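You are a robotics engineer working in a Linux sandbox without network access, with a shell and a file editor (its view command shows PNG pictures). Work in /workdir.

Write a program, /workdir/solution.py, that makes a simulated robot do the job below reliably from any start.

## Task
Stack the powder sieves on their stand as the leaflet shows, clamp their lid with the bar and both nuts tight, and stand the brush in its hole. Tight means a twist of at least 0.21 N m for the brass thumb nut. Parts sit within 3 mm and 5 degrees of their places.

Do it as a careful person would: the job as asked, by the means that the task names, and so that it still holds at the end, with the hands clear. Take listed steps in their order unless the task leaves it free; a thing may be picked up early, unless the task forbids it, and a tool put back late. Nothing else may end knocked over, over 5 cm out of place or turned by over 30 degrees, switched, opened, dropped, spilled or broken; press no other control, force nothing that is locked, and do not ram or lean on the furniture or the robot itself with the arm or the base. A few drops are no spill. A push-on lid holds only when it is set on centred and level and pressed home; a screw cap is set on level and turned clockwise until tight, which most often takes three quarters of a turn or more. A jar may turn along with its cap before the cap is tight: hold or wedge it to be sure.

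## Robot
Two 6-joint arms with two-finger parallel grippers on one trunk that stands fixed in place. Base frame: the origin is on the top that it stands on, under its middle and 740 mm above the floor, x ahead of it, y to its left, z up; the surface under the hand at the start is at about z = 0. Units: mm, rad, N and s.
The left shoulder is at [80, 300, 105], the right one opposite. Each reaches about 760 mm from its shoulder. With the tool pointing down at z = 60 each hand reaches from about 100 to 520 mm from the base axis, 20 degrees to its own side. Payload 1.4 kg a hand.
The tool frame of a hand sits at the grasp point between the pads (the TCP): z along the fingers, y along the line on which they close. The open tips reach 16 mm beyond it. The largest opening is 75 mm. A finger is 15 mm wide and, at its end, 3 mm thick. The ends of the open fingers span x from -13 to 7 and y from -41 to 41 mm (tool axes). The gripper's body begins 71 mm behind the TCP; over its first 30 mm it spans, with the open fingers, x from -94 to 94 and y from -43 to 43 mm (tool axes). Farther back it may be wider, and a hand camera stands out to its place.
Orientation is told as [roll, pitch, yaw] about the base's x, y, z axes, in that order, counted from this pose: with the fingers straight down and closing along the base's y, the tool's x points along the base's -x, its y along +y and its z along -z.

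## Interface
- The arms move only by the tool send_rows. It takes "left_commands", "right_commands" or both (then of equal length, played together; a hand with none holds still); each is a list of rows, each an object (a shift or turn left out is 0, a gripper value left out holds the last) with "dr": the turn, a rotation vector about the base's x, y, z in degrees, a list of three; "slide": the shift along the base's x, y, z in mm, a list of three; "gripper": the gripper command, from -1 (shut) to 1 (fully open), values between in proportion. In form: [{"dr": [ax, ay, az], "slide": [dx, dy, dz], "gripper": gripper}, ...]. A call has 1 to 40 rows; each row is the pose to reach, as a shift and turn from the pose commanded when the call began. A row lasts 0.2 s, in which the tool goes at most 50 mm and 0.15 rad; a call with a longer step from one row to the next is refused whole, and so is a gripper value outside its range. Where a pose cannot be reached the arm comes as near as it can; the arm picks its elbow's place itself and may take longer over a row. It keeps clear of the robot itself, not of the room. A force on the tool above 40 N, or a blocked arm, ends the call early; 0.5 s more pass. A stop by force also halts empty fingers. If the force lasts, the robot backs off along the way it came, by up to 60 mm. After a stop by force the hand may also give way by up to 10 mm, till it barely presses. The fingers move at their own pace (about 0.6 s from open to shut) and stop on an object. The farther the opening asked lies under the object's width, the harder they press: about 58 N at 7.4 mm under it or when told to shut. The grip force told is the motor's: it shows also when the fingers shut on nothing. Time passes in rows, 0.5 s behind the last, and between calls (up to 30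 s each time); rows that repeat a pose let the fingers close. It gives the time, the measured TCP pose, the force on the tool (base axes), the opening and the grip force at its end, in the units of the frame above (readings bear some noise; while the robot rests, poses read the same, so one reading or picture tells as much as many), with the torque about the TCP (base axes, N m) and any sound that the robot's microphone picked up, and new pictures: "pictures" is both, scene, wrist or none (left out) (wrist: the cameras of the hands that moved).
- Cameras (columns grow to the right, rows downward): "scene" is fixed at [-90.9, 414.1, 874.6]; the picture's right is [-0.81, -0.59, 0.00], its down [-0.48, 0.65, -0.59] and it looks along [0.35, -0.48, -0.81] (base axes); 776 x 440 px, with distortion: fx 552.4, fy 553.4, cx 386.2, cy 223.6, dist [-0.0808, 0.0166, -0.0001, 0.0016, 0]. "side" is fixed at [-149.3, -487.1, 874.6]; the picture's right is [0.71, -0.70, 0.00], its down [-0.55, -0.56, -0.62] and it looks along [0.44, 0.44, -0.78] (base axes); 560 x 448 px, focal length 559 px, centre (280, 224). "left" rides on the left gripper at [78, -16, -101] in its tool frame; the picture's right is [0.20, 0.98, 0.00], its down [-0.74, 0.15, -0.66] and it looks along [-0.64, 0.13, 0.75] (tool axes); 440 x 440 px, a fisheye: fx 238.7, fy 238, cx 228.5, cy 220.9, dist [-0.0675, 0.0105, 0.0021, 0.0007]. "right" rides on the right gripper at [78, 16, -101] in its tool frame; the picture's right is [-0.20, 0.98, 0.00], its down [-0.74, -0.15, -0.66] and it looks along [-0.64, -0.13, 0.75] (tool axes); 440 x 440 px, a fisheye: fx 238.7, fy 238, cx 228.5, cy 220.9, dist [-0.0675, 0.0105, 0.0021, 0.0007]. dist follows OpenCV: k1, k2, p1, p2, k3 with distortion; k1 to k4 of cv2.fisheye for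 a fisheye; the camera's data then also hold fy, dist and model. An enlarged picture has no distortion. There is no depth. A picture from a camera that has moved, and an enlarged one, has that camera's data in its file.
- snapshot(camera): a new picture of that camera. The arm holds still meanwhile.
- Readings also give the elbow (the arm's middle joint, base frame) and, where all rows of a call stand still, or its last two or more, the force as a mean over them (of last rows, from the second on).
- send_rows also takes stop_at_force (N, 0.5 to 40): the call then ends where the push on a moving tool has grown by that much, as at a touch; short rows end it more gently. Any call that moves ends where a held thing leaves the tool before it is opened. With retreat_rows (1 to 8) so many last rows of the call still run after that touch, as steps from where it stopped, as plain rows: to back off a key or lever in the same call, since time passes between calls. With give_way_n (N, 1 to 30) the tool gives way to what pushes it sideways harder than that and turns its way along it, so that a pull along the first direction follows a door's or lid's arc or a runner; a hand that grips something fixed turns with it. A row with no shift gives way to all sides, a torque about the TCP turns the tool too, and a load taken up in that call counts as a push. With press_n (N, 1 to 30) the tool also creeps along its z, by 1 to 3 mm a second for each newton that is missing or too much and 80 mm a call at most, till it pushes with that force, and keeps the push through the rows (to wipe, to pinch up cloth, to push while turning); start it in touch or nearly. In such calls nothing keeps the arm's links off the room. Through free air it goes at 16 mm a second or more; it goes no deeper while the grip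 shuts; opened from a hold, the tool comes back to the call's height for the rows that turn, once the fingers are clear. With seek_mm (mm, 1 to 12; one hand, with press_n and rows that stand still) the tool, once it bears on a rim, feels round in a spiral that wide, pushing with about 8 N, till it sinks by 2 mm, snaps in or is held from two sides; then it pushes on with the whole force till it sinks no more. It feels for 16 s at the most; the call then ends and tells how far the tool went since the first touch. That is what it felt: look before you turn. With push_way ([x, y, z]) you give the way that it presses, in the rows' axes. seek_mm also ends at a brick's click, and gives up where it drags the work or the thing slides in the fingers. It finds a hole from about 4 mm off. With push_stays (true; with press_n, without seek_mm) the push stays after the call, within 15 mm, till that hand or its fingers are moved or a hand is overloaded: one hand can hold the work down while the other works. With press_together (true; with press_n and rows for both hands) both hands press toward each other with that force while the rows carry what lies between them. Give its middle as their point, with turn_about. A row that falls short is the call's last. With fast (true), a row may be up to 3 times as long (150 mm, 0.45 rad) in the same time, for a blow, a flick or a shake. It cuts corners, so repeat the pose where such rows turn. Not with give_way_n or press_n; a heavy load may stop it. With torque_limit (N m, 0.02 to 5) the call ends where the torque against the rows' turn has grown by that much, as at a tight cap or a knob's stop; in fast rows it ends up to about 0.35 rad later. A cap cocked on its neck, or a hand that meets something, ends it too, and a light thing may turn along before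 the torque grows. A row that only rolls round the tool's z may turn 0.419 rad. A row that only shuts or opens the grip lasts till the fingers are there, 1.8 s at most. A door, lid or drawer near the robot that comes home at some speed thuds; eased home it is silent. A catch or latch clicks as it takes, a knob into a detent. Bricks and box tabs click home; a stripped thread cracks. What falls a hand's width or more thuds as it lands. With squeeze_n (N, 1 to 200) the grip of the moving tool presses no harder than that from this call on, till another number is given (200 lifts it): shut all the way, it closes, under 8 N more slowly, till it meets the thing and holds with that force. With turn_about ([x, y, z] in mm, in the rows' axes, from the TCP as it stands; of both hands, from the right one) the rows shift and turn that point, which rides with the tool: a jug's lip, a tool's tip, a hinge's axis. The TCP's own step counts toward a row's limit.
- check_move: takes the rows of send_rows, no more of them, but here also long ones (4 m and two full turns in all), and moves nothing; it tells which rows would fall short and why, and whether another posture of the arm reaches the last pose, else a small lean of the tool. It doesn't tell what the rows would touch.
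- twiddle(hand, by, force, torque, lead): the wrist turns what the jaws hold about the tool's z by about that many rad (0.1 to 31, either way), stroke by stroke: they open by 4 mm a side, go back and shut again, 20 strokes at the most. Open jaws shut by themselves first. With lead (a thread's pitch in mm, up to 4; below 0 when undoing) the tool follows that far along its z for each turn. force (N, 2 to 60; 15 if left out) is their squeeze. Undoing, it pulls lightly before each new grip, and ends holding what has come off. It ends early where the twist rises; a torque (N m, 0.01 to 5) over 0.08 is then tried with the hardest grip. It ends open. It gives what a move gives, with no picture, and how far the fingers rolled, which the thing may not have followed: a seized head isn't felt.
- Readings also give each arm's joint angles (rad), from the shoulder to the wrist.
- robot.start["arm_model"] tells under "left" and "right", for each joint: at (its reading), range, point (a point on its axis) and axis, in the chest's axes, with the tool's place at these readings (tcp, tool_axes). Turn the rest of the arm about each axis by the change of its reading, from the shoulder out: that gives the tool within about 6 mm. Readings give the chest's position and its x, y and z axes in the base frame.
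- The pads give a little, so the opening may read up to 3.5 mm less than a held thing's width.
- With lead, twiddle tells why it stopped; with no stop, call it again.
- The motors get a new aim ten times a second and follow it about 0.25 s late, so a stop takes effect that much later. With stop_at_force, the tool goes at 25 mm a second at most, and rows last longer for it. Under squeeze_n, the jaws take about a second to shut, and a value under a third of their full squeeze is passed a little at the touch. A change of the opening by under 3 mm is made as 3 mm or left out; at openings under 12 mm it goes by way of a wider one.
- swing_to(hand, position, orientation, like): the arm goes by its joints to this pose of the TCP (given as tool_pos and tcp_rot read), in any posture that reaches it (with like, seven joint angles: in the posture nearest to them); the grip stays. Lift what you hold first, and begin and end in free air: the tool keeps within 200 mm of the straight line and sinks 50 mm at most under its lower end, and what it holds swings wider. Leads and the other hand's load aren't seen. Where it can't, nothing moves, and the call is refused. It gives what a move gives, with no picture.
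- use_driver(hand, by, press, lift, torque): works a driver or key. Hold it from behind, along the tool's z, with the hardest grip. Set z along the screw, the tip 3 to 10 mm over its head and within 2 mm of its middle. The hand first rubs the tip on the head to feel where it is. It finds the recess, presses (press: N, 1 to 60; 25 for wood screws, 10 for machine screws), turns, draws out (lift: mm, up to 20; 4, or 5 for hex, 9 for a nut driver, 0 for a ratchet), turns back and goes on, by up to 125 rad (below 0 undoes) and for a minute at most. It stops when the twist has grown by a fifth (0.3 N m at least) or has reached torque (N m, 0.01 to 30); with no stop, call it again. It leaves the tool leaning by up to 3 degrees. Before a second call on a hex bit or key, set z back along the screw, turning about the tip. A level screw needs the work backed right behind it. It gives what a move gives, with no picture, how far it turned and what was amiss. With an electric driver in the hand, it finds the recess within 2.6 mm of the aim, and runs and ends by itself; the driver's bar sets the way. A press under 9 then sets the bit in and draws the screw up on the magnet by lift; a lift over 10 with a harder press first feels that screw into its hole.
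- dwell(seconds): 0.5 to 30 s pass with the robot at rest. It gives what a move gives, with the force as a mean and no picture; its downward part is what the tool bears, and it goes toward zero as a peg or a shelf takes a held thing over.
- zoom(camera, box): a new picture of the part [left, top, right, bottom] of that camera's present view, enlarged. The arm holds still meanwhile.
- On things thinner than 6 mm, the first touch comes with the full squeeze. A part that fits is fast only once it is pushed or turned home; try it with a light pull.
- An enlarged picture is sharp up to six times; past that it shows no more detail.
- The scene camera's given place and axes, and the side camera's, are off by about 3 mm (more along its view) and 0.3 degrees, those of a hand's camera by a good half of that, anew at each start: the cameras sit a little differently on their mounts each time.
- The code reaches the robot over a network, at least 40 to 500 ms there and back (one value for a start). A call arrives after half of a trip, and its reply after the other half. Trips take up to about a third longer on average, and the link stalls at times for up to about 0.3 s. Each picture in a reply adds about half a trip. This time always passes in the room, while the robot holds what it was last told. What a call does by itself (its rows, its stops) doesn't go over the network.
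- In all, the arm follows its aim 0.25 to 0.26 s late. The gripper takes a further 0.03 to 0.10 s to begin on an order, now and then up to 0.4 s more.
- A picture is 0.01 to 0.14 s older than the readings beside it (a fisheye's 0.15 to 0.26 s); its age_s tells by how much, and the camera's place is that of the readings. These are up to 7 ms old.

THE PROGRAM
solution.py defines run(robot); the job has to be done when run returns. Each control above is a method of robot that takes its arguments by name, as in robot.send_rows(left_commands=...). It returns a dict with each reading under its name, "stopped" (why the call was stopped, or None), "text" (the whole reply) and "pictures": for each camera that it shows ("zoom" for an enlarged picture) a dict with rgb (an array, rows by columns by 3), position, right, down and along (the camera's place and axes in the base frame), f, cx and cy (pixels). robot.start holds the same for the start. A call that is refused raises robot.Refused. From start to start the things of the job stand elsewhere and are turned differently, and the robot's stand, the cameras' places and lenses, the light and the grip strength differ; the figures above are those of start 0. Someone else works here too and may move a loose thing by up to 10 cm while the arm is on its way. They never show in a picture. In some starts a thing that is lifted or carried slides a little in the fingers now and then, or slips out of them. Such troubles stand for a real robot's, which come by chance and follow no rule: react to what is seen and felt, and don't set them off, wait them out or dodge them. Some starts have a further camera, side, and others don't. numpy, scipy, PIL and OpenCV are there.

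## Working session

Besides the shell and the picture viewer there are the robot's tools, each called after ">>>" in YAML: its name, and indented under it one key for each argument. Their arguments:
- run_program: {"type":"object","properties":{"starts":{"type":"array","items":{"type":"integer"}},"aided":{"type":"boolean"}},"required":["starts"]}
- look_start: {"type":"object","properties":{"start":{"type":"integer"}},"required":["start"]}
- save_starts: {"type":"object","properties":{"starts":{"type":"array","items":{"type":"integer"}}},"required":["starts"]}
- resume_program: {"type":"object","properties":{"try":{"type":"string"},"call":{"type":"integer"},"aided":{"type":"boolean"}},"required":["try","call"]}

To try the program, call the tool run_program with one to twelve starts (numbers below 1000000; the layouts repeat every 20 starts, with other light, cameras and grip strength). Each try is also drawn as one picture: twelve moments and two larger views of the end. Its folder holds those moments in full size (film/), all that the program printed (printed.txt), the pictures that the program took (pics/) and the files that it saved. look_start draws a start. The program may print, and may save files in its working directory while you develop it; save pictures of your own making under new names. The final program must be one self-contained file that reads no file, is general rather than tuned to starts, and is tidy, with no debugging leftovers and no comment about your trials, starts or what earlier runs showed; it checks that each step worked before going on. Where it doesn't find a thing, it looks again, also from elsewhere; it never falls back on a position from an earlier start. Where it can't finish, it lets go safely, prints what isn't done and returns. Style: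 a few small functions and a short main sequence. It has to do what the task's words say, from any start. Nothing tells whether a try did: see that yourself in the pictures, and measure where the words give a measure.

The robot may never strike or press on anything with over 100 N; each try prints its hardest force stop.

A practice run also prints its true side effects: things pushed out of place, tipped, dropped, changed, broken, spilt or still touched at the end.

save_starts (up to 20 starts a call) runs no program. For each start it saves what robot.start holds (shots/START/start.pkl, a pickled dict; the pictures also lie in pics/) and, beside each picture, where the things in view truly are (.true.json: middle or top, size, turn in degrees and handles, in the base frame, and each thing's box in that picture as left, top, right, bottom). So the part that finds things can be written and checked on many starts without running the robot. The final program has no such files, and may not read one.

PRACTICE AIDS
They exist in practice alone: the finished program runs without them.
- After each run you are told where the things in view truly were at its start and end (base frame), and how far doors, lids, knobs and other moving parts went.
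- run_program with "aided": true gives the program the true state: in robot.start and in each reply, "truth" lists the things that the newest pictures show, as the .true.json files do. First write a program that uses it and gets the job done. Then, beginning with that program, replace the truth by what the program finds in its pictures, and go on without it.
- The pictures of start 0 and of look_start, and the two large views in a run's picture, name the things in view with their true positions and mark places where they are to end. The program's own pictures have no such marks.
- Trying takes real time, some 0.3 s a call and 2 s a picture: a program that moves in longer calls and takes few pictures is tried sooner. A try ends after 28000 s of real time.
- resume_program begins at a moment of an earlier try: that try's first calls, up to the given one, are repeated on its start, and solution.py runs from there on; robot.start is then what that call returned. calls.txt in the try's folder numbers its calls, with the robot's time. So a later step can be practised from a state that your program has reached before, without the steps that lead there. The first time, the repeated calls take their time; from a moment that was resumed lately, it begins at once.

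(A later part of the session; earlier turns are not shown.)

>>> run_program:
  starts: [100,102,103,108,72,73,74,75,76,77,78,79]
  aided: true

```text
start 100: the program ran to its end; ended at 1725 s after 1268 calls; force stops 0; side effects: none; picture: runs/055_start100/film.png
truly, at the start (base frame, mm): steel sieve pan middle [130.0, -150.0, 22.0], turned -162.0 degrees; white powder sieve middle [229.0, 100.0, 25.0], turned 172.0 degrees; blue powder sieve middle [278.0, -379.0, 25.0], turned 90.0 degrees; yellow powder sieve middle [287.0, 192.0, 25.0], turned -170.0 degrees; green powder sieve middle [339.0, -176.0, 25.0], turned -152.0 degrees; red powder sieve middle [100.0, 101.0, 13.0], turned -30.0 degrees; black powder sieve middle [374.0, -82.0, 25.0], turned -14.0 degrees; sieve lid middle [194.0, -250.0, 25.0], turned -158.0 degrees; clamp bar middle [370.0, 120.0, 28.0], turned -90.0 degrees; sieve brush middle [370.0, -358.0, 61.0], turned -90.0 degrees; brass thumb nut middle [311.0, 68.0, 20.0], turned -143.0 degrees; brass thumb nut middle [439.0, -150.0, 20.0], turned -116.0 degrees; cream work board middle [300.0, -90.0, 17.0], turned -90.0 degrees; sieve stand middle [230.0, -90.0, 117.0], turned -90.0 degrees; leaflet middle [575.0, -21.0, 133.0], turned -91.0 degrees; folded grey t-shirt middle [347.0, 683.0, 31.0], turned 1.0 degrees
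truly, at the end (base frame, mm): steel sieve pan middle [229.0, -74.0, 47.0], turned -31.0 degrees; white powder sieve middle [229.0, -73.0, 67.0], turned 33.0 degrees; blue powder sieve middle [230.0, -73.0, 87.0], turned 137.0 degrees; yellow powder sieve middle [230.0, -72.0, 107.0], turned 175.0 degrees; green powder sieve middle [229.0, -72.0, 127.0], turned 178.0 degrees; red powder sieve middle [229.0, -72.0, 147.0], turned -106.0 degrees; black powder sieve middle [229.0, -73.0, 167.0], turned 120.0 degrees; sieve lid middle [229.0, -73.0, 187.0], turned -174.0 degrees; clamp bar middle [229.0, -74.0, 204.0], turned -92.0 degrees; sieve brush middle [204.0, -161.0, 67.0], turned -62.0 degrees; brass thumb nut middle [230.0, -19.0, 216.0], turned -140.0 degrees; brass thumb nut middle [227.0, -129.0, 216.0], turned -92.0 degrees; sieve stand middle [228.0, -89.0, 117.0], turned -92.0 degrees; cream work board middle [300.0, -90.0, 17.0], turned -90.0 degrees; folded grey t-shirt middle [347.0, 683.0, 31.0], turned 1.0 degrees; divider middle [265.0, -700.0, 34.0], turned 0.0 degrees

start 102: the program ran to its end; ended at 1677 s after 1261 calls; force stops 0; side effects: none; picture: runs/055_start102/film.png
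truly, at the start (base frame, mm): steel sieve pan middle [208.0, -171.0, 25.0], turned 29.0 degrees; white powder sieve middle [155.0, 148.0, 13.0], turned 101.0 degrees; blue powder sieve middle [335.0, -288.0, 25.0], turned -66.0 degrees; yellow powder sieve middle [361.0, 337.0, 21.0], turned -82.0 degrees; green powder sieve middle [340.0, -160.0, 25.0], turned -90.0 degrees; red powder sieve middle [230.0, 269.0, 25.0], turned 81.0 degrees; black powder sieve middle [441.0, 20.0, 25.0], turned 86.0 degrees; sieve lid middle [181.0, -320.0, 20.0], turned -70.0 degrees; clamp bar middle [420.0, 220.0, 28.0], turned -90.0 degrees; sieve brush middle [420.0, -258.0, 61.0], turned -90.0 degrees; brass thumb nut middle [402.0, -124.0, 20.0], turned 89.0 degrees; brass thumb nut middle [493.0, -53.0, 20.0], turned -63.0 degrees; cream work board middle [350.0, 10.0, 17.0], turned -90.0 degrees; sieve stand middle [280.0, 10.0, 117.0], turned -90.0 degrees; divider middle [315.0, -600.0, 34.0], turned 0.0 degrees; slotted block middle [315.0, -600.0, 10.0], turned 0.0 degrees
truly, at the end (base frame, mm): steel sieve pan middle [279.0, 27.0, 47.0], turned 12.0 degrees; white powder sieve middle [279.0, 27.0, 67.0], turned 131.0 degrees; blue powder sieve middle [279.0, 27.0, 87.0], turned -82.0 degrees; yellow powder sieve middle [279.0, 27.0, 107.0], turned -8.0 degrees; green powder sieve middle [279.0, 27.0, 127.0], turned -60.0 degrees; red powder sieve middle [279.0, 27.0, 147.0], turned 46.0 degrees; black powder sieve middle [279.0, 27.0, 167.0], turned 84.0 degrees; sieve lid middle [279.0, 28.0, 187.0], turned 152.0 degrees; clamp bar middle [279.0, 27.0, 204.0], turned -92.0 degrees; sieve brush middle [254.0, -60.0, 67.0], turned -106.0 degrees; brass thumb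 nut middle [277.0, -28.0, 216.0], turned 117.0 degrees; brass thumb nut middle [280.0, 81.0, 216.0], turned -109.0 degrees; divider middle [315.0, -600.0, 34.0], turned 0.0 degrees; slotted block middle [315.0, -600.0, 10.0], turned 0.0 degrees; sieve stand middle [278.0, 12.0, 117.0], turned -91.0 degrees

start 103: the program ran to its end; ended at 1805 s after 1377 calls; force stops 0; side effects: none; picture: runs/055_start103/film.png
truly, at the start (base frame, mm): steel sieve pan middle [156.0, -41.0, 13.0], turned 163.0 degrees; white powder sieve middle [295.0, 137.0, 25.0], turned -133.0 degrees; blue powder sieve middle [481.0, -315.0, 25.0], turned -155.0 degrees; yellow powder sieve middle [338.0, 268.0, 25.0], turned -168.0 degrees; green powder sieve middle [318.0, -195.0, 25.0], turned -109.0 degrees; red powder sieve middle [203.0, 267.0, 25.0], turned 48.0 degrees; black powder sieve middle [456.0, 43.0, 25.0], turned -159.0 degrees; sieve lid middle [158.0, -250.0, 13.0], turned -100.0 degrees; clamp bar middle [420.0, 170.0, 28.0], turned -90.0 degrees; sieve brush middle [420.0, -308.0, 61.0], turned -90.0 degrees; brass thumb nut middle [425.0, -77.0, 20.0], turned 149.0 degrees; brass thumb nut middle [452.0, -187.0, 20.0], turned 49.0 degrees; cream work board middle [350.0, -40.0, 17.0], turned -90.0 degrees; sieve stand middle [280.0, -40.0, 117.0], turned -90.0 degrees; leaflet middle [629.0, -40.0, 133.0], turned -89.0 degrees; divider middle [315.0, -650.0, 34.0], turned 0.0 degrees
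truly, at the end (base frame, mm): steel sieve pan middle [278.0, -23.0, 47.0], turned -94.0 degrees; white powder sieve middle [278.0, -23.0, 67.0], turned -106.0 degrees; blue powder sieve middle [278.0, -23.0, 87.0], turned -156.0 degrees; yellow powder sieve middle [278.0, -23.0, 107.0], turned 130.0 degrees; green powder sieve middle [278.0, -23.0, 127.0], turned -172.0 degrees; red powder sieve middle [278.0, -23.0, 147.0], turned 92.0 degrees; black powder sieve middle [278.0, -23.0, 167.0], turned 168.0 degrees; sieve lid middle [278.0, -23.0, 187.0], turned 3.0 degrees; clamp bar middle [278.0, -24.0, 204.0], turned -93.0 degrees; sieve brush middle [251.0, -111.0, 67.0], turned -92.0 degrees; brass thumb nut middle [280.0, 32.0, 216.0], turned 147.0 degrees; brass thumb nut middle [275.0, -78.0, 216.0], turned 13.0 degrees; divider middle [315.0, -650.0, 34.0], turned 0.0 degrees; slotted block middle [315.0, -650.0, 10.0], turned 0.0 degrees; sieve stand middle [277.0, -38.0, 117.0], turned -92.0 degrees; cream work board middle [350.0, -40.0, 17.0], turned -90.0 degrees
lid: a part is not where it was expected
right nut: stopped in row 5 (right hand): the held thing left the tool; the commanded pose is now the measured one

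start 108: the program ran to its end; ended at 2304 s after 1671 calls; force stops 0; side effects: none; picture: runs/055_start108/film.png
truly, at the start (base frame, mm): steel sieve pan middle [302.0, -86.0, 25.0], turned 70.0 degrees; white powder sieve middle [207.0, 384.0, 22.0], turned 158.0 degrees; blue powder sieve middle [341.0, -226.0, 25.0], turned -42.0 degrees; yellow powder sieve middle [317.0, 390.0, 20.0], turned -93.0 degrees; green powder sieve middle [453.0, 54.0, 25.0], turned 28.0 degrees; red powder sieve middle [166.0, 280.0, 19.0], turned -71.0 degrees; black powder sieve middle [340.0, 230.0, 25.0], turned -90.0 degrees; sieve lid middle [207.0, -208.0, 25.0], turned -15.0 degrees; clamp bar middle [420.0, 270.0, 28.0], turned -90.0 degrees; sieve brush middle [420.0, -208.0, 61.0], turned -90.0 degrees; brass thumb nut middle [428.0, 121.0, 20.0], turned 94.0 degrees; brass thumb nut middle [385.0, 15.0, 20.0], turned 98.0 degrees; cream work board middle [350.0, 60.0, 17.0], turned -90.0 degrees; sieve stand middle [280.0, 60.0, 117.0], turned -90.0 degrees; divider middle [315.0, -550.0, 34.0], turned 0.0 degrees; slotted block middle [315.0, -550.0, 10.0], turned 0.0 degrees
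truly, at the end (base frame, mm): steel sieve pan middle [273.0, 77.0, 47.0], turned 31.0 degrees; white powder sieve middle [274.0, 77.0, 67.0], turned 103.0 degrees; blue powder sieve middle [274.0, 77.0, 87.0], turned 40.0 degrees; yellow powder sieve middle [274.0, 77.0, 107.0], turned -27.0 degrees; green powder sieve middle [274.0, 77.0, 127.0], turned -7.0 degrees; red powder sieve middle [274.0, 78.0, 147.0], turned 175.0 degrees; black powder sieve middle [274.0, 78.0, 167.0], turned -37.0 degrees; sieve lid middle [274.0, 78.0, 187.0], turned 22.0 degrees; clamp bar middle [274.0, 76.0, 204.0], turned 82.0 degrees; sieve brush middle [240.0, -8.0, 67.0], turned -114.0 degrees; brass thumb nut middle [281.0, 131.0, 216.0], turned 127.0 degrees; brass thumb nut middle [266.0, 22.0, 216.0], turned 65.0 degrees; divider middle [315.0, -550.0, 34.0], turned 0.0 degrees; slotted block middle [315.0, -550.0, 10.0], turned 0.0 degrees; sieve stand middle [271.0, 62.0, 117.0], turned -98.0 degrees; cream work board middle [350.0, 60.0, 17.0], turned -90.0 degrees
red: the grip missed
tightening the nuts: the arm fell short
tightening the nuts: the arm fell short
tightening the nuts: the arm fell short
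tightening the nuts: the arm fell short

start 72: the program ran to its end; ended at 2802 s after 1983 calls; force stops 0; side effects: none; picture: runs/055_start72/film.png
truly, at the start (base frame, mm): steel sieve pan middle [159.0, -170.0, 13.0], turned 7.0 degrees; white powder sieve middle [280.0, 324.0, 25.0], turned 44.0 degrees; blue powder sieve middle [474.0, -122.0, 25.0], turned -180.0 degrees; yellow powder sieve middle [356.0, 432.0, 23.0], turned 18.0 degrees; green powder sieve middle [359.0, -63.0, 25.0], turned -90.0 degrees; red powder sieve middle [161.0, 304.0, 13.0], turned -173.0 degrees; black powder sieve middle [379.0, 81.0, 25.0], turned -40.0 degrees; sieve lid middle [301.0, -150.0, 25.0], turned 130.0 degrees; clamp bar middle [420.0, 320.0, 28.0], turned -90.0 degrees; sieve brush middle [420.0, -158.0, 61.0], turned -90.0 degrees; brass thumb nut middle [458.0, 19.0, 20.0], turned 127.0 degrees; brass thumb nut middle [437.0, -55.0, 20.0], turned 172.0 degrees; cream work board middle [350.0, 110.0, 17.0], turned -90.0 degrees; sieve stand middle [280.0, 110.0, 117.0], turned -90.0 degrees; divider middle [315.0, -500.0, 34.0], turned 0.0 degrees; slotted block middle [315.0, -500.0, 10.0], turned 0.0 degrees
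truly, at the end (base frame, mm): steel sieve pan middle [278.0, 128.0, 47.0], turned -10.0 degrees; white powder sieve middle [278.0, 128.0, 67.0], turned 148.0 degrees; blue powder sieve middle [277.0, 129.0, 87.0], turned -122.0 degrees; yellow powder sieve middle [277.0, 129.0, 107.0], turned -29.0 degrees; green powder sieve middle [277.0, 129.0, 127.0], turned -47.0 degrees; red powder sieve middle [276.0, 129.0, 147.0], turned 167.0 degrees; black powder sieve middle [276.0, 129.0, 167.0], turned -163.0 degrees; sieve lid middle [276.0, 128.0, 187.0], turned 156.0 degrees; clamp bar middle [277.0, 127.0, 205.0], turned 87.0 degrees; sieve brush middle [306.0, -85.0, 19.0], turned -62.0 degrees; brass thumb nut middle [280.0, 183.0, 217.0], turned 94.0 degrees; brass thumb nut middle [274.0, 74.0, 217.0], turned 130.0 degrees; sieve stand middle [276.0, 114.0, 117.0], turned -93.0 degrees; cream work board middle [350.0, 110.0, 17.0], turned -90.0 degrees; divider middle [315.0, -500.0, 34.0], turned 0.0 degrees; slotted block middle [315.0, -500.0, 10.0], turned 0.0 degrees
tightening the nuts: the arm fell short
brush: it does not line up
brush: it does not line up
brush: it does not line up
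brush: a part is not where it was expected
brush: a part is not where it was expected
brush: there is no free way
brush: there is no free way
brush: there is no free way
watchdog; not done: brush
CRASH le "solution.py", line 1461, in command
    if G['clock']>G.get('limit',2800): raise SystemError('watchdog')
                                       ^^^^^^^^^^^^^^^^^^^^^^^^^^^^^
SystemError: watchdog

start 73: the program ran to its end; ended at 1579 s after 1171 calls; force stops 0; side effects: none; picture: runs/055_start73/film.png
truly, at the start (base frame, mm): steel sieve pan middle [166.0, -113.0, 19.0], turned 39.0 degrees; white powder sieve middle [157.0, 56.0, 13.0], turned -148.0 degrees; blue powder sieve middle [331.0, -220.0, 25.0], turned -24.0 degrees; yellow powder sieve middle [317.0, 382.0, 23.0], turned -73.0 degrees; green powder sieve middle [439.0, 54.0, 25.0], turned 151.0 degrees; red powder sieve middle [205.0, 348.0, 25.0], turned -90.0 degrees; black powder sieve middle [340.0, 230.0, 25.0], turned -90.0 degrees; sieve lid middle [282.0, -93.0, 25.0], turned -55.0 degrees; clamp bar middle [420.0, 270.0, 28.0], turned -90.0 degrees; sieve brush middle [420.0, -208.0, 61.0], turned -90.0 degrees; brass thumb nut middle [363.0, -42.0, 20.0], turned -171.0 degrees; brass thumb nut middle [415.0, -27.0, 20.0], turned 141.0 degrees; cream work board middle [350.0, 60.0, 17.0], turned -90.0 degrees; sieve stand middle [280.0, 60.0, 117.0], turned -90.0 degrees; divider middle [315.0, -550.0, 34.0], turned 0.0 degrees; slotted block middle [315.0, -550.0, 10.0], turned 0.0 degrees
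truly, at the end (base frame, mm): steel sieve pan middle [280.0, 77.0, 47.0], turned 22.0 degrees; white powder sieve middle [280.0, 76.0, 67.0], turned 167.0 degrees; blue powder sieve middle [280.0, 77.0, 87.0], turned 21.0 degrees; yellow powder sieve middle [280.0, 77.0, 107.0], turned -121.0 degrees; green powder sieve middle [280.0, 76.0, 127.0], turned -164.0 degrees; red powder sieve middle [279.0, 76.0, 147.0], turned -31.0 degrees; black powder sieve middle [278.0, 76.0, 167.0], turned -106.0 degrees; sieve lid middle [277.0, 76.0, 187.0], turned -41.0 degrees; clamp bar middle [280.0, 75.0, 205.0], turned -91.0 degrees; sieve brush middle [256.0, -11.0, 67.0], turned -76.0 degrees; brass thumb nut middle [279.0, 21.0, 217.0], turned 56.0 degrees; brass thumb nut middle [280.0, 131.0, 217.0], turned 41.0 degrees; divider middle [315.0, -550.0, 34.0], turned 0.0 degrees; slotted block middle [315.0, -550.0, 10.0], turned 0.0 degrees; sieve stand middle [279.0, 61.0, 117.0], turned -91.0 degrees; cream work board middle [350.0, 60.0, 17.0], turned -90.0 degrees

start 74: the program ran to its end; ended at 2042 s after 1388 calls; force stops 0; side effects: none; picture: runs/055_start74/film.png
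truly, at the start (base frame, mm): steel sieve pan middle [173.0, -408.0, 20.0], turned -166.0 degrees; white powder sieve middle [171.0, -53.0, 19.0], turned 92.0 degrees; blue powder sieve middle [340.0, -350.0, 25.0], turned -90.0 degrees; yellow powder sieve middle [339.0, 232.0, 23.0], turned -180.0 degrees; green powder sieve middle [340.0, -260.0, 25.0], turned -90.0 degrees; red powder sieve middle [223.0, 206.0, 25.0], turned -84.0 degrees; black powder sieve middle [402.0, -88.0, 25.0], turned 151.0 degrees; sieve lid middle [262.0, -423.0, 20.0], turned 165.0 degrees; clamp bar middle [420.0, 120.0, 28.0], turned -90.0 degrees; sieve brush middle [420.0, -358.0, 61.0], turned -90.0 degrees; brass thumb nut middle [471.0, -243.0, 20.0], turned 146.0 degrees; brass thumb nut middle [362.0, -182.0, 20.0], turned -118.0 degrees; cream work board middle [350.0, -90.0, 17.0], turned -90.0 degrees; sieve stand middle [280.0, -90.0, 117.0], turned -90.0 degrees; leaflet middle [622.0, -90.0, 133.0], turned -90.0 degrees; folded grey t-shirt middle [397.0, 683.0, 31.0], turned 1.0 degrees
truly, at the end (base frame, mm): steel sieve pan middle [280.0, -74.0, 47.0], turned -174.0 degrees; white powder sieve middle [280.0, -74.0, 67.0], turned 79.0 degrees; blue powder sieve middle [280.0, -75.0, 87.0], turned 179.0 degrees; yellow powder sieve middle [280.0, -75.0, 107.0], turned 135.0 degrees; green powder sieve middle [280.0, -74.0, 127.0], turned -61.0 degrees; red powder sieve middle [280.0, -74.0, 147.0], turned -100.0 degrees; black powder sieve middle [281.0, -74.0, 167.0], turned 106.0 degrees; sieve lid middle [281.0, -73.0, 187.0], turned -90.0 degrees; clamp bar middle [280.0, -75.0, 204.0], turned -91.0 degrees; sieve brush middle [255.0, -161.0, 67.0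], turned -105.0 degrees; brass thumb nut middle [280.0, -19.0, 216.0], turned 146.0 degrees; brass thumb nut middle [278.0, -129.0, 216.0], turned -122.0 degrees; sieve stand middle [279.0, -89.0, 117.0], turned -91.0 degrees; cream work board middle [350.0, -90.0, 17.0], turned -90.0 degrees; folded grey t-shirt middle [397.0, 683.0, 31.0], turned 1.0 degrees; divider middle [315.0, -700.0, 34.0], turned 0.0 degrees
pan: a part is not where it was expected

start 75: the program ran to its end; ended at 1535 s after 1272 calls; force stops 0; side effects: none; picture: runs/055_start75/film.png
truly, at the start (base frame, mm): steel sieve pan middle [178.0, -77.0, 21.0], turned -58.0 degrees; white powder sieve middle [250.0, 80.0, 25.0], turned -90.0 degrees; blue powder sieve middle [363.0, -359.0, 25.0], turned -69.0 degrees; yellow powder sieve middle [356.0, 188.0, 25.0], turned -99.0 degrees; green powder sieve middle [378.0, -245.0, 25.0], turned -179.0 degrees; red powder sieve middle [152.0, 121.0, 13.0], turned 131.0 degrees; black powder sieve middle [340.0, 80.0, 25.0], turned -90.0 degrees; sieve lid middle [257.0, -293.0, 25.0], turned 47.0 degrees; clamp bar middle [420.0, 120.0, 28.0], turned -90.0 degrees; sieve brush middle [420.0, -358.0, 61.0], turned -90.0 degrees; brass thumb nut middle [472.0, -230.0, 20.0], turned -35.0 degrees; brass thumb nut middle [383.0, -120.0, 20.0], turned 18.0 degrees; cream work board middle [350.0, -90.0, 17.0], turned -90.0 degrees; sieve stand middle [280.0, -90.0, 117.0], turned -90.0 degrees; leaflet middle [622.0, -90.0, 133.0], turned -90.0 degrees; folded grey t-shirt middle [397.0, 683.0, 31.0], turned 1.0 degrees
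truly, at the end (base frame, mm): steel sieve pan middle [279.0, -73.0, 47.0], turned 79.0 degrees; white powder sieve middle [279.0, -74.0, 67.0], turned -92.0 degrees; blue powder sieve middle [279.0, -73.0, 87.0], turned -71.0 degrees; yellow powder sieve middle [279.0, -73.0, 107.0], turned -86.0 degrees; green powder sieve middle [279.0, -73.0, 127.0], turned -120.0 degrees; red powder sieve middle [278.0, -73.0, 147.0], turned 157.0 degrees; black powder sieve middle [278.0, -73.0, 167.0], turned -135.0 degrees; sieve lid middle [279.0, -73.0, 187.0], turned 136.0 degrees; clamp bar middle [279.0, -73.0, 204.0], turned -91.0 degrees; sieve brush middle [256.0, -161.0, 67.0], turned -105.0 degrees; brass thumb nut middle [278.0, -129.0, 216.0], turned -18.0 degrees; brass thumb nut middle [280.0, -19.0, 216.0], turned -64.0 degrees; sieve stand middle [279.0, -89.0, 117.0], turned -91.0 degrees; cream work board middle [350.0, -90.0, 17.0], turned -90.0 degrees; folded grey t-shirt middle [397.0, 683.0, 31.0], turned 1.0 degrees; divider middle [315.0, -700.0, 34.0], turned 0.0 degrees

start 76: the program ran to its end; ended at 2009 s after 1310 calls; force stops 0; side effects: none; picture: runs/055_start76/film.png
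truly, at the start (base frame, mm): steel sieve pan middle [239.0, 60.0, 25.0], turned 169.0 degrees; white powder sieve middle [165.0, 147.0, 19.0], turned -141.0 degrees; blue powder sieve middle [437.0, -420.0, 20.0], turned -162.0 degrees; yellow powder sieve middle [350.0, 199.0, 25.0], turned -117.0 degrees; green powder sieve middle [411.0, -194.0, 25.0], turned 35.0 degrees; red powder sieve middle [250.0, 170.0, 25.0], turned -90.0 degrees; black powder sieve middle [329.0, 66.0, 25.0], turned 130.0 degrees; sieve lid middle [204.0, -412.0, 23.0], turned 74.0 degrees; clamp bar middle [420.0, 120.0, 28.0], turned -90.0 degrees; sieve brush middle [420.0, -358.0, 61.0], turned -90.0 degrees; brass thumb nut middle [434.0, -67.0, 20.0], turned 14.0 degrees; brass thumb nut middle [422.0, -269.0, 20.0], turned 22.0 degrees; cream work board middle [350.0, -90.0, 17.0], turned -90.0 degrees; sieve stand middle [280.0, -90.0, 117.0], turned -90.0 degrees; leaflet middle [622.0, -108.0, 133.0], turned -90.0 degrees; folded grey t-shirt middle [397.0, 683.0, 31.0], turned 1.0 degrees
truly, at the end (base frame, mm): steel sieve pan middle [280.0, -75.0, 47.0], turned -58.0 degrees; white powder sieve middle [280.0, -75.0, 67.0], turned 36.0 degrees; blue powder sieve middle [280.0, -74.0, 87.0], turned -131.0 degrees; yellow powder sieve middle [280.0, -75.0, 107.0], turned -43.0 degrees; green powder sieve middle [280.0, -75.0, 127.0], turned -27.0 degrees; red powder sieve middle [281.0, -76.0, 147.0], turned -121.0 degrees; black powder sieve middle [281.0, -75.0, 167.0], turned 161.0 degrees; sieve lid middle [280.0, -75.0, 187.0], turned 150.0 degrees; clamp bar middle [280.0, -76.0, 204.0], turned -91.0 degrees; sieve brush middle [255.0, -162.0, 67.0], turned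 -106.0 degrees; brass thumb nut middle [281.0, -20.0, 216.0], turned -5.0 degrees; brass thumb nut middle [278.0, -130.0, 216.0], turned -48.0 degrees; sieve stand middle [279.0, -90.0, 117.0], turned -91.0 degrees; cream work board middle [350.0, -90.0, 17.0], turned -90.0 degrees; divider middle [315.0, -700.0, 34.0], turned 0.0 degrees; folded grey t-shirt middle [397.0, 683.0, 31.0], turned 1.0 degrees

start 77: the program ran to its end; ended at 1779 s after 1225 calls; force stops 0; side effects: none; picture: runs/055_start77/film.png
truly, at the start (base frame, mm): steel sieve pan middle [176.0, 78.0, 21.0], turned -86.0 degrees; white powder sieve middle [155.0, 240.0, 13.0], turned -144.0 degrees; blue powder sieve middle [340.0, -250.0, 25.0], turned -90.0 degrees; yellow powder sieve middle [345.0, 295.0, 25.0], turned 30.0 degrees; green powder sieve middle [437.0, -82.0, 25.0], turned -53.0 degrees; red powder sieve middle [248.0, 242.0, 25.0], turned -111.0 degrees; black powder sieve middle [358.0, 198.0, 25.0], turned -179.0 degrees; sieve lid middle [155.0, -124.0, 13.0], turned -131.0 degrees; clamp bar middle [420.0, 220.0, 28.0], turned -90.0 degrees; sieve brush middle [420.0, -258.0, 61.0], turned -90.0 degrees; brass thumb nut middle [490.0, 179.0, 20.0], turned -172.0 degrees; brass thumb nut middle [391.0, 21.0, 20.0], turned -67.0 degrees; cream work board middle [350.0, 10.0, 17.0], turned -90.0 degrees; sieve stand middle [280.0, 10.0, 117.0], turned -90.0 degrees; divider middle [315.0, -600.0, 34.0], turned 0.0 degrees; slotted block middle [315.0, -600.0, 10.0], turned 0.0 degrees
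truly, at the end (base frame, mm): steel sieve pan middle [280.0, 25.0, 47.0], turned -147.0 degrees; white powder sieve middle [280.0, 25.0, 67.0], turned 140.0 degrees; blue powder sieve middle [280.0, 25.0, 87.0], turned -151.0 degrees; yellow powder sieve middle [280.0, 25.0, 107.0], turned 74.0 degrees; green powder sieve middle [280.0, 25.0, 127.0], turned -113.0 degrees; red powder sieve middle [279.0, 26.0, 147.0], turned -125.0 degrees; black powder sieve middle [279.0, 26.0, 167.0], turned 180.0 degrees; sieve lid middle [279.0, 26.0, 187.0], turned -118.0 degrees; clamp bar middle [280.0, 25.0, 204.0], turned -91.0 degrees; sieve brush middle [256.0, -62.0, 67.0], turned -76.0 degrees; brass thumb nut middle [280.0, 80.0, 216.0], turned 84.0 degrees; brass thumb nut middle [279.0, -30.0, 216.0], turned -154.0 degrees; divider middle [315.0, -600.0, 34.0], turned 0.0 degrees; slotted block middle [315.0, -600.0, 10.0], turned 0.0 degrees; sieve stand middle [279.0, 10.0, 117.0], turned -90.0 degrees

start 78: the program ran to its end; ended at 1954 s after 1231 calls; force stops 0; side effects: none; picture: runs/055_start78/film.png
truly, at the start (base frame, mm): steel sieve pan middle [250.0, -160.0, 25.0], turned -90.0 degrees; white powder sieve middle [218.0, 314.0, 25.0], turned -176.0 degrees; blue powder sieve middle [497.0, -285.0, 25.0], turned 57.0 degrees; yellow powder sieve middle [503.0, 273.0, 25.0], turned 75.0 degrees; green powder sieve middle [369.0, -185.0, 25.0], turned 65.0 degrees; red powder sieve middle [157.0, 165.0, 13.0], turned 135.0 degrees; black powder sieve middle [375.0, -27.0, 25.0], turned -23.0 degrees; sieve lid middle [250.0, -263.0, 25.0], turned -139.0 degrees; clamp bar middle [420.0, 220.0, 28.0], turned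 -90.0 degrees; sieve brush middle [420.0, -258.0, 61.0], turned -90.0 degrees; brass thumb nut middle [477.0, 102.0, 20.0], turned 110.0 degrees; brass thumb nut middle [493.0, 10.0, 20.0], turned -141.0 degrees; cream work board middle [350.0, 10.0, 17.0], turned -90.0 degrees; sieve stand middle [280.0, 10.0, 117.0], turned -90.0 degrees; divider middle [315.0, -600.0, 34.0], turned 0.0 degrees; slotted block middle [315.0, -600.0, 10.0], turned 0.0 degrees
truly, at the end (base frame, mm): steel sieve pan middle [277.0, 28.0, 47.0], turned -94.0 degrees; white powder sieve middle [277.0, 28.0, 67.0], turned -104.0 degrees; blue powder sieve middle [278.0, 27.0, 87.0], turned 53.0 degrees; yellow powder sieve middle [277.0, 27.0, 107.0], turned -4.0 degrees; green powder sieve middle [277.0, 26.0, 127.0], turned 77.0 degrees; red powder sieve middle [277.0, 27.0, 147.0], turned 147.0 degrees; black powder sieve middle [277.0, 28.0, 167.0], turned 50.0 degrees; sieve lid middle [277.0, 27.0, 187.0], turned -128.0 degrees; clamp bar middle [277.0, 27.0, 204.0], turned -94.0 degrees; sieve brush middle [249.0, -59.0, 67.0], turned -109.0 degrees; brass thumb nut middle [280.0, 83.0, 216.0], turned -20.0 degrees; brass thumb nut middle [273.0, -27.0, 216.0], turned -153.0 degrees; divider middle [315.0, -600.0, 34.0], turned 0.0 degrees; slotted block middle [315.0, -600.0, 10.0], turned 0.0 degrees; sieve stand middle [276.0, 13.0, 117.0], turned -93.0 degrees

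start 79: the program ran to its end; ended at 1585 s after 1258 calls; force stops 0; side effects: none; picture: runs/055_start79/film.png
truly, at the start (base frame, mm): steel sieve pan middle [161.0, -111.0, 13.0], turned -71.0 degrees; white powder sieve middle [209.0, 161.0, 25.0], turned -47.0 degrees; blue powder sieve middle [352.0, -265.0, 25.0], turned 88.0 degrees; yellow powder sieve middle [504.0, 270.0, 25.0], turned 162.0 degrees; green powder sieve middle [384.0, 18.0, 25.0], turned -32.0 degrees; red powder sieve middle [181.0, 272.0, 22.0], turned -162.0 degrees; black powder sieve middle [347.0, 234.0, 25.0], turned -10.0 degrees; sieve lid middle [239.0, -280.0, 25.0], turned 28.0 degrees; clamp bar middle [420.0, 220.0, 28.0], turned -90.0 degrees; sieve brush middle [420.0, -258.0, 61.0], turned -90.0 degrees; brass thumb nut middle [473.0, 139.0, 20.0], turned -89.0 degrees; brass thumb nut middle [416.0, -62.0, 20.0], turned -85.0 degrees; cream work board middle [350.0, 10.0, 17.0], turned -90.0 degrees; sieve stand middle [280.0, 10.0, 117.0], turned -90.0 degrees; divider middle [315.0, -600.0, 34.0], turned 0.0 degrees; slotted block middle [315.0, -600.0, 10.0], turned 0.0 degrees
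truly, at the end (base frame, mm): steel sieve pan middle [277.0, 27.0, 47.0], turned 151.0 degrees; white powder sieve middle [277.0, 28.0, 67.0], turned -94.0 degrees; blue powder sieve middle [277.0, 28.0, 87.0], turned -4.0 degrees; yellow powder sieve middle [277.0, 27.0, 107.0], turned -126.0 degrees; green powder sieve middle [276.0, 28.0, 127.0], turned -140.0 degrees; red powder sieve middle [276.0, 28.0, 147.0], turned -165.0 degrees; black powder sieve middle [277.0, 28.0, 167.0], turned -14.0 degrees; sieve lid middle [276.0, 27.0, 187.0], turned 146.0 degrees; clamp bar middle [276.0, 26.0, 204.0], turned -94.0 degrees; sieve brush middle [250.0, -59.0, 67.0], turned 11.0 degrees; brass thumb nut middle [280.0, 82.0, 216.0], turned 116.0 degrees; brass thumb nut middle [273.0, -28.0, 216.0], turned -107.0 degrees; divider middle [315.0, -600.0, 34.0], turned 0.0 degrees; slotted block middle [315.0, -600.0, 10.0], turned 0.0 degrees; sieve stand middle [276.0, 12.0, 117.0], turned -93.0 degrees
```

```bash
cd /workdir; cp bak/solution_038.py solution.py; grep -h "NOTE.*short" runs/055_start*/log.txt | cut -c1-330; grep -n "SAVED\|PRINT" runs/055_start72/log.txt | tail -14 | cut -c1-120
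```

```text
  NOTE right ['right hand out of reach, approached as far as the arm can: row 5 (row 5: the arm would meet the other arm; short by 1.0 mm and 0.087 rad)'] F [-1.4 -2.6  0.3] gap 24.9 at [ -5.9 -61.  227.1] [t1691 c1217 cpu170 12:36]
  NOTE right ['right hand out of reach, approached as far as the arm can: row 3 (row 3: the arm would meet the other arm; short by 2.0 mm and 0.122 rad)'] F [ 1.1 -3.5  0.1] gap 25.9 at [ -8.1 -56.1 229.1] [t1795 c1295 cpu174 12:39]
  NOTE right ['right hand out of reach, approached as far as the arm can: row 2 (row 2: the arm would meet the other arm; short by 0.0 mm and 0.07 rad)'] F [ 0.3 -4.5  0. ] gap 25.1 at [ -8.5 -56.2 227. ] [t1896 c1373 cpu179 12:43]
  NOTE right ['right hand out of reach, approached as far as the arm can: row 3 (row 3: the arm would meet the other arm; short by 2.0 mm and 0.122 rad)'] F [ 1.5 -0.8  0.8] gap 26.6 at [-10.1 -56.5 226.6] [t2004 c1459 cpu184 12:47]
  NOTE right ['right hand out of reach, approached as far as the arm can: row 4 (row 4: the arm would meet the other arm; short by 1.0 mm and 0.07 rad)', 'the right forearm leant on something, up to 20 N'] F [ 0.7 -9.1 -5.6] gap 26.5 at [-14.8 -56.8 229.5] [t1629 c1280 cpu149 12:37]
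440:SAVED left_nut [t1054 c869 cpu123 11:59]
470:SAVED right_nut [t1131 c938 cpu134 12:02]
500:SAVED tightening_the_nuts [t1211 c1013 cpu141 12:04]
671:PRINT tightening the nuts: the arm fell short [t1629 c1281 cpu149 12:37]
692:SAVED brush [t1779 c1393 cpu155 12:42]
730:PRINT brush: it does not line up [t1928 c1508 cpu176 12:48]
774:PRINT brush: it does not line up [t2094 c1639 cpu196 12:52]
818:PRINT brush: it does not line up [t2263 c1769 cpu220 12:56]
828:PRINT brush: a part is not where it was expected [t2338 c1807 cpu236 12:58]
1148:PRINT brush: a part is not where it was expected [t2460 c1855 cpu291 13:00]
1154:PRINT brush: there is no free way [t2463 c1859 cpu315 13:01]
1160:PRINT brush: there is no free way [t2463 c1861 cpu344 13:02]
1166:PRINT brush: there is no free way [t2463 c1863 cpu368 13:02]
1818:PRINT watchdog; not done: brush [t2801 c1982 cpu489 13:08]
```

```bash
cd /workdir; sed -n 660,735p runs/055_start72/log.txt | cut -c1-210
```

```text
    peek TRUE nut [  0.  58. 209.] t0 y110 TRUE nut [ -6. -52. 209.] t0 y-146 TRUE stand [-4.   3.  11.5] t0 y-93 TRUE bar [ -2.   2. 201.] t0 y87
   step l [  0.4  58.3 206.6 -62.7] F[-2.  -2.4 -3. ] M0.71 25.2 | r [ -7.  -54.  208.9  20.5] F[-2.5 -4.2  0.1] M0.12 26.9 | [t1612 c1269 cpu149 12:36]
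    peek TRUE nut [  0.  58. 209.] t0 y96 TRUE nut [ -6. -52. 209.] t0 y-160 TRUE stand [-4.   3.  12.5] t0 y-93 TRUE bar [ -2.   2. 201.] t0 y87
   step l [  0.4  58.3 206.6 -62.7] F[-2.  -2.4 -3. ] M0.71 25.2 | r [ -8.1 -53.4 209.    6.5] F[-2.6 -4.1  0.3] M0.11 26.9 | [t1614 c1271 cpu149 12:36]
   shut l [  0.8  59.1 207.1  10.2] F[-0.4  3.6 -0.3] M-0.03 26.9 | r [ -4.8 -55.3 209.   90.7] F[-6.2 -3.1  0.2] M-0.10 26.5 | [t1622 c1276 cpu149 12:36]
   step l [  0.8  59.1 207.1  10.2] F[-0.4  3.6 -0.3] M-0.03 26.9 | r [ -5.7 -55.3 209.   77. ] F[1.4 2.2 5.7] M0.12 26.5 | [t1624 c1277 cpu149 12:37]
   step l [  0.8  59.1 207.1  10.2] F[-0.4  3.6 -0.3] M-0.03 26.9 | r [ -6.7 -54.9 209.   62.4] F[-0.7  0.9  5.6] M0.12 26.5 | [t1626 c1278 cpu149 12:37]
   step l [  0.8  59.1 207.1  10.2] F[-0.4  3.6 -0.3] M-0.03 26.9 | r [ -6.9 -54.8 209.1  48.5] F[-3.9 -5.8  0.7] M0.19 26.5 | [t1628 c1279 cpu149 12:37]
  NOTE right ['right hand out of reach, approached as far as the arm can: row 4 (row 4: the arm would meet the other arm; short by 1.0 mm and 0.07 rad)', 'the right forearm leant on something, up to 20 N'] F [ 
   step l [  0.8  59.1 207.1  10.2] F[-0.4  3.6 -0.3] M-0.03 26.9 | r [-10.1 -52.2 209.2  40.9] F[ 0.7 -9.1 -5.6] M0.32 26.5 | [t1629 c1280 cpu149 12:37]
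    peek TRUE nut [  0.  59. 209.] t0 y96 TRUE nut [ -6. -51. 209.] t0 y141 TRUE stand [-4.   4.  12.5] t0 y-93 TRUE bar [ -3.   3. 201.] t0 y87
PRINT tightening the nuts: the arm fell short [t1629 c1281 cpu149 12:37]
     command < command < stroke < tighten < persist
  NOTE left ['the right forearm leant on something, up to 22 N'] F [-1.4  3.8 -2.6] gap 45.9 at [ -9.5  61.2 226.9] [t1631 c1282 cpu149 12:37]
  NOTE left ['the left forearm leant on something, up to 8 N'] F [-1.8  0.2 -3.5] gap 45.9 at [ -3.4  61.5 268.9] [t1634 c1283 cpu149 12:38]
 view 352 left [ -34.8 -119.4  269. ] [t1655 c1296 cpu151 12:38]
   see 353 l stand d [ 0.7  0.3 -0.1 -0.  -0.  -0.2] 0.69 at [-2.7  0.4  1.4] t1 TRUE stand [-4.   3.  11.5] t0 y-93
  stand [-2.7  0.4  0.   0.   0.  -3.5] [t1655 c1297 cpu152 12:38]
   see 354 l nut d [-2.6  4.6 -6.7  0.1  0.5 -3.6] 0.75 at [  1.2  60.6 208.3] t0 TRUE nut [  0.  58. 209.] t0 y96
   see 355 l nut d [ 0.2 -1.3 -0.2 -0.1 -0.1  0. ] 0.75 at [  0.5  59.4 208.1] t0 TRUE nut [  0.  58. 209.] t0 y96
   see 356 r nut d [  2.2   1.4  -5.1   0.3   0.1 -12.7] 0.79 at [ -5.6 -51.9 209.9] t0 TRUE nut [ -6. -51. 209.] t0 y139
   see 357 r nut d [ 0.3 -1.1 -0.2 -0.1 -0.1 -0.2] 0.77 at [ -4.7 -52.6 209.7] t0 TRUE nut [ -6. -51. 209.] t0 y139
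   see 358 l nut d [ 1.4 -1.8 -1.3 -0.3  0.2 10.4] 0.73 at [ -1.   57.7 206.8] t0 TRUE nut [  0.  58. 209.] t0 y96
   see 359 r nut d [-2.8  0.6  0.4  0.   0.5 -0.7] 0.70 at [ -7.6 -52.2 210.1] t0 TRUE nut [ -6. -51. 209.] t0 y139
   see 360 l nut d [-0.5  0.9 -0.1  0.3  0.7 11.4] 0.74 at [ -0.1  60.2 208. ] t1 TRUE nut [  0.  58. 209.] t0 y96
   see 361 r nut d [ 1.2  1.4 -0.9  0.1 -0.2  4.1] 0.69 at [ -6.1 -51.5 208.8] t0 TRUE nut [ -6. -51. 209.] t0 y139
   shut l [ -1.4  59.  207.1   9.8] F[ 0.  -2.4  4.2] M0.10 26.9 | r [ -5.  -50.8 202.6  89.7] F[-4.5 -2.1 -0.2] M-0.11 26.9 | [t1764 c1381 cpu154 12:41]
   step l [ -0.2  59.3 207.5  -3.1] F[ 0.9 -2.7  1.3] M0.36 26.9 | r [ -6.2 -49.9 202.7  77.4] F[4.6 1.7 5.7] M0.53 26.9 | [t1766 c1382 cpu154 12:41]
    peek TRUE nut [  0.  58. 209.] t0 y94 TRUE nut [ -6. -51. 209.] t0 y131 TRUE stand [-4.   3.  11.5] t0 y-93 TRUE bar [ -3.   2. 201.] t0 y87
   step l [ -2.9  60.3 207.  -18.7] F[-2.5 -2.8  6.3] M0.59 24.8 | r [ -6.2 -49.9 202.7  77.4] F[4.6 1.7 5.7] M0.53 26.9 | [t1768 c1384 cpu154 12:41]
    peek TRUE nut [  0.  58. 209.] t0 y94 TRUE nut [ -6. -51. 209.] t0 y130 TRUE stand [-4.   4.  11.5] t0 y-93 TRUE bar [ -3.   2. 201.] t0 y87
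DONE tightening the nuts [t1779 c1393 cpu155 12:42]
SAVED brush [t1779 c1393 cpu155 12:42]
 plan brush [ 137.5 -284.     8.3] t0 route ('right', (0, 0, 46), 55, 60, 2, 35, (56, 2, 16)) [t1794 c1404 cpu156 12:42]
   see 362 r brush d [-0.9  0.3  1.  -0.4  1.3  0. ] 0.71 at [ 136.8 -284.6    9.3] t1 TRUE brush [ 140.  -282.    12.5] t0 y-91
   see 363 r brush d [-3.3 -1.   0.3  0.2  2.8 -0. ] 0.77 at [ 136.1 -288.     9.7] t4 TRUE brush [ 140.  -282.    12.5] t0 y-91
   grip 12.6 52.0 F [1.6 1.1 1. ]
   see 364 r brush d [-5.4  0.2 -4.7  0.3  0.1 -0. ] 0.61 at [ 143.9 -286.    56.4] t2 TRUE brush [ 146.  -284.    58.5] t1 y-88
  tight way left 15 [[259, 247, 275, 155, 957, 397, 282], [99, 87, 332, 18, 11, 96, 126]] [t1851 c1441 cpu166 12:45]
  watch from [-172.1  181.3  119.5] [t1864 c1443 cpu167 12:46]
   see 365 r brush d [-1.2 -0.1 -0.2  0.7  1.2 -0. ] 0.66 at [-31.  -88.8  70.7] t2 TRUE brush [-29.  -87.   68.5] t2 y-90
   see 366 l stand d [-1.6  1.9  1.6 -0.2  0.3  0.4] 0.83 at [-4.8  2.1  1.6] t0 TRUE stand [-4.   4.  11.5] t0 y-93
  learn left [ 1.6 -1.3 -2.1] off [-0.1  0.1  0.7  2.8  1.5 -0.3] [10.4 -4.9 -1.3]
   see 367 r stand d [-1.1  3.8  3.7  0.3 -0.  -0.2] 0.71 at [-3.5  4.8  3.7] t0 TRUE stand [-4.   4.  11.5] t0 y-93
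  learn right [ 1.1 -3.9 -3.3] off [ 0.   0.4  0.5  0.2  1.7 -1.3] [-2.6  2.4  0.9]
   see 368 r brush d [ 0.   0.   0.1 -0.7 -0.2  0. ] 0.61 at [-24.6 -88.7  43.6] t2 TRUE brush [-24.  -85.   44.5] t5 y-91
   see 369 r stand d [-1.6 -0.2 -0.2 -0.   0.1  0.1] 0.72 at [-4.4  0.3 -0.2] t0 TRUE stand [-4.   4.  11.5] t0 y-93
   see 370 l stand d [ 0.1  0.1  0.5 -0.   0.1  0.2] 0.81 at [-2.8  0.5  0.5] t0 TRUE stand [-4.   4.  11.5] t0 y-93
   see 371 l brush d [  4.3   1.8 -10.6  -0.2  -3.6  -0. ] 0.69 at [-21.7 -84.2  33.1] t4 TRUE brush [-24.  -85.   45.5] t5 y-91
  fused [-20.3 -85.3  37.9   0.1  -4.8  55.1] TRUE brush [-24.  -85.   45.5] t5 y-91 F [-1.1 -0.6 -1.7]
   see 372 r brush d [-1.5 -0.1  6.   0.6  4.1 -0. ] 0.63 at [-28.9 -91.8  42.1] t4 TRUE brush [-26.  -86.   43.5] t1 y-91
   see 373 r stand d [-0.9  0.8 -0.7 -0.  -0.1  0.1] 0.71 at [-3.4  1.3 -0.7] t0 TRUE stand [-4.   4.  11.5] t0 y-93
   see 374 l stand d [-0.   0.1 -0.1  0.   0.1  0. ] 0.82 at [-2.8  0.5 -0.1] t0 TRUE stand [-4.   4.  11.5] t0 y-93
   see 375 l brush d [ 5.   0.9 -8.1 -0.2 -4.1 -0. ] 0.69 at [-26.5 -88.5  34.4] t1 TRUE brush [-26.  -86.   43.5] t1 y-91
  fused [-25.5 -89.2  37.9  -0.7  -0.5  55.1] TRUE brush [-26.  -86.   43.5] t1 y-91 F [-0.5 -3.4 -1.5]
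   see 376 r brush d [-0.  -0.2  4.9  0.4  3.2 -0. ] 0.60 at [-26.7 -90.9  41.3] t3 TRUE brush [-27.  -85.   41.5] t1 y-91
   see 377 r stand d [ 1.8 -0.8  0.5  0.   0.  -0.1] 0.74 at [-1.  -0.5  0.5] t0 TRUE stand [-4.   4.  11.5] t0 y-93
   see 378 l stand d [-0.   0.  -0.   0.   0.1  0.1] 0.81 at [-2.8  0.5 -0. ] t0 TRUE stand [-4.   4.  11.5] t0 y-93
   see 379 l brush d [  3.    1.  -10.   -0.1  -3.2  -0. ] 0.72 at [-27.5 -87.6  30.7] t1 TRUE brush [-27.  -85.   41.5] t1 y-91
  fused [-26.7 -88.1  35.3  -0.9  -0.6  55.4] TRUE brush [-27.  -85.   41.5] t1 y-91 F [0.8 2.7 1.7]
   see 380 r brush d [-1.3  0.   5.2  0.5  4.3 -0. ] 0.63 at [-28.6 -92.8  42.4] t4 TRUE brush [-26.  -86.   43.5] t1 y-91
   see 381 r stand d [-0.8  0.3 -0.1  0.   0.1  0.1] 0.72 at [-3.6  0.8 -0.1] t0 TRUE stand [-4.   4.  11.5] t0 y-93
   see 382 l stand d [-0.   0.   0.1 -0.   0.   0. ] 0.82 at [-2.8  0.4  0.1] t0 TRUE stand [-4.   4.  11.5] t0 y-93
   see 383 l brush d [ 5.5  0.7 -7.9 -0.2 -4.3 -0. ] 0.70 at [-25.7 -88.7  34.4] t1 TRUE brush [-26.  -86.   43.5] t1 y-91
  fused [-24.8 -89.4  37.8  -0.7  -0.8  55.2] TRUE brush [-26.  -86.   43.5] t1 y-91 F [ 2.4  3.8 -0.6]
   see 384 r brush d [-0.5 -0.2  4.8  0.5  3.6 -0. ] 0.61 at [-25.4 -90.5  42.5] t3 TRUE brush [-25.  -84.   43.5] t1 y-91
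   see 385 r stand d [ 1.5 -0.5 -0.2 -0.1 -0.  -0.2] 0.72 at [-1.2 -0.3 -0.2] t0 TRUE stand [-4.   4.  11.5] t0 y-93
   see 386 l stand d [-0.   0.  -0.   0.   0.1  0. ] 0.81 at [-2.8  0.5 -0. ] t0 TRUE stand [-4.   4.  11.5] t0 y-93
   see 387 l brush d [  4.4   1.4 -11.1  -0.2  -3.6  -0. ] 0.69 at [-25.5 -86.1  31.3] t1 TRUE brush [-25.  -84.   43.5] t1 y-91
  fused [-24.2 -87.   36.4  -0.5  -0.8  55.3] TRUE brush [-25.  -84.   43.5] t1 y-91 F [-2.4 -3.5 -2.1]
PRINT brush: it does not line up [t1928 c1508 cpu176 12:48]
     line_up < put < install < persist
 plan brush [  -9.6 -174.9   12. ] t0 route ('right', (0, 0, 46), 55, 45, 2, 35, (56, 2, 16)) [t1940 c1513 cpu181 12:48]
   see 388 r brush d [-0.3 -0.2  6.2  0.6  3.5 -0. ] 0.65 at [  -1.  -176.1   67.6] t2 TRUE brush [   0.  -174.    67.5] t2 y-73
  let go [t1955 c1521 cpu181 12:49]
 view 389 left [-47.  -25.2 259.1] [t1971 c1530 cpu183 12:49]
```

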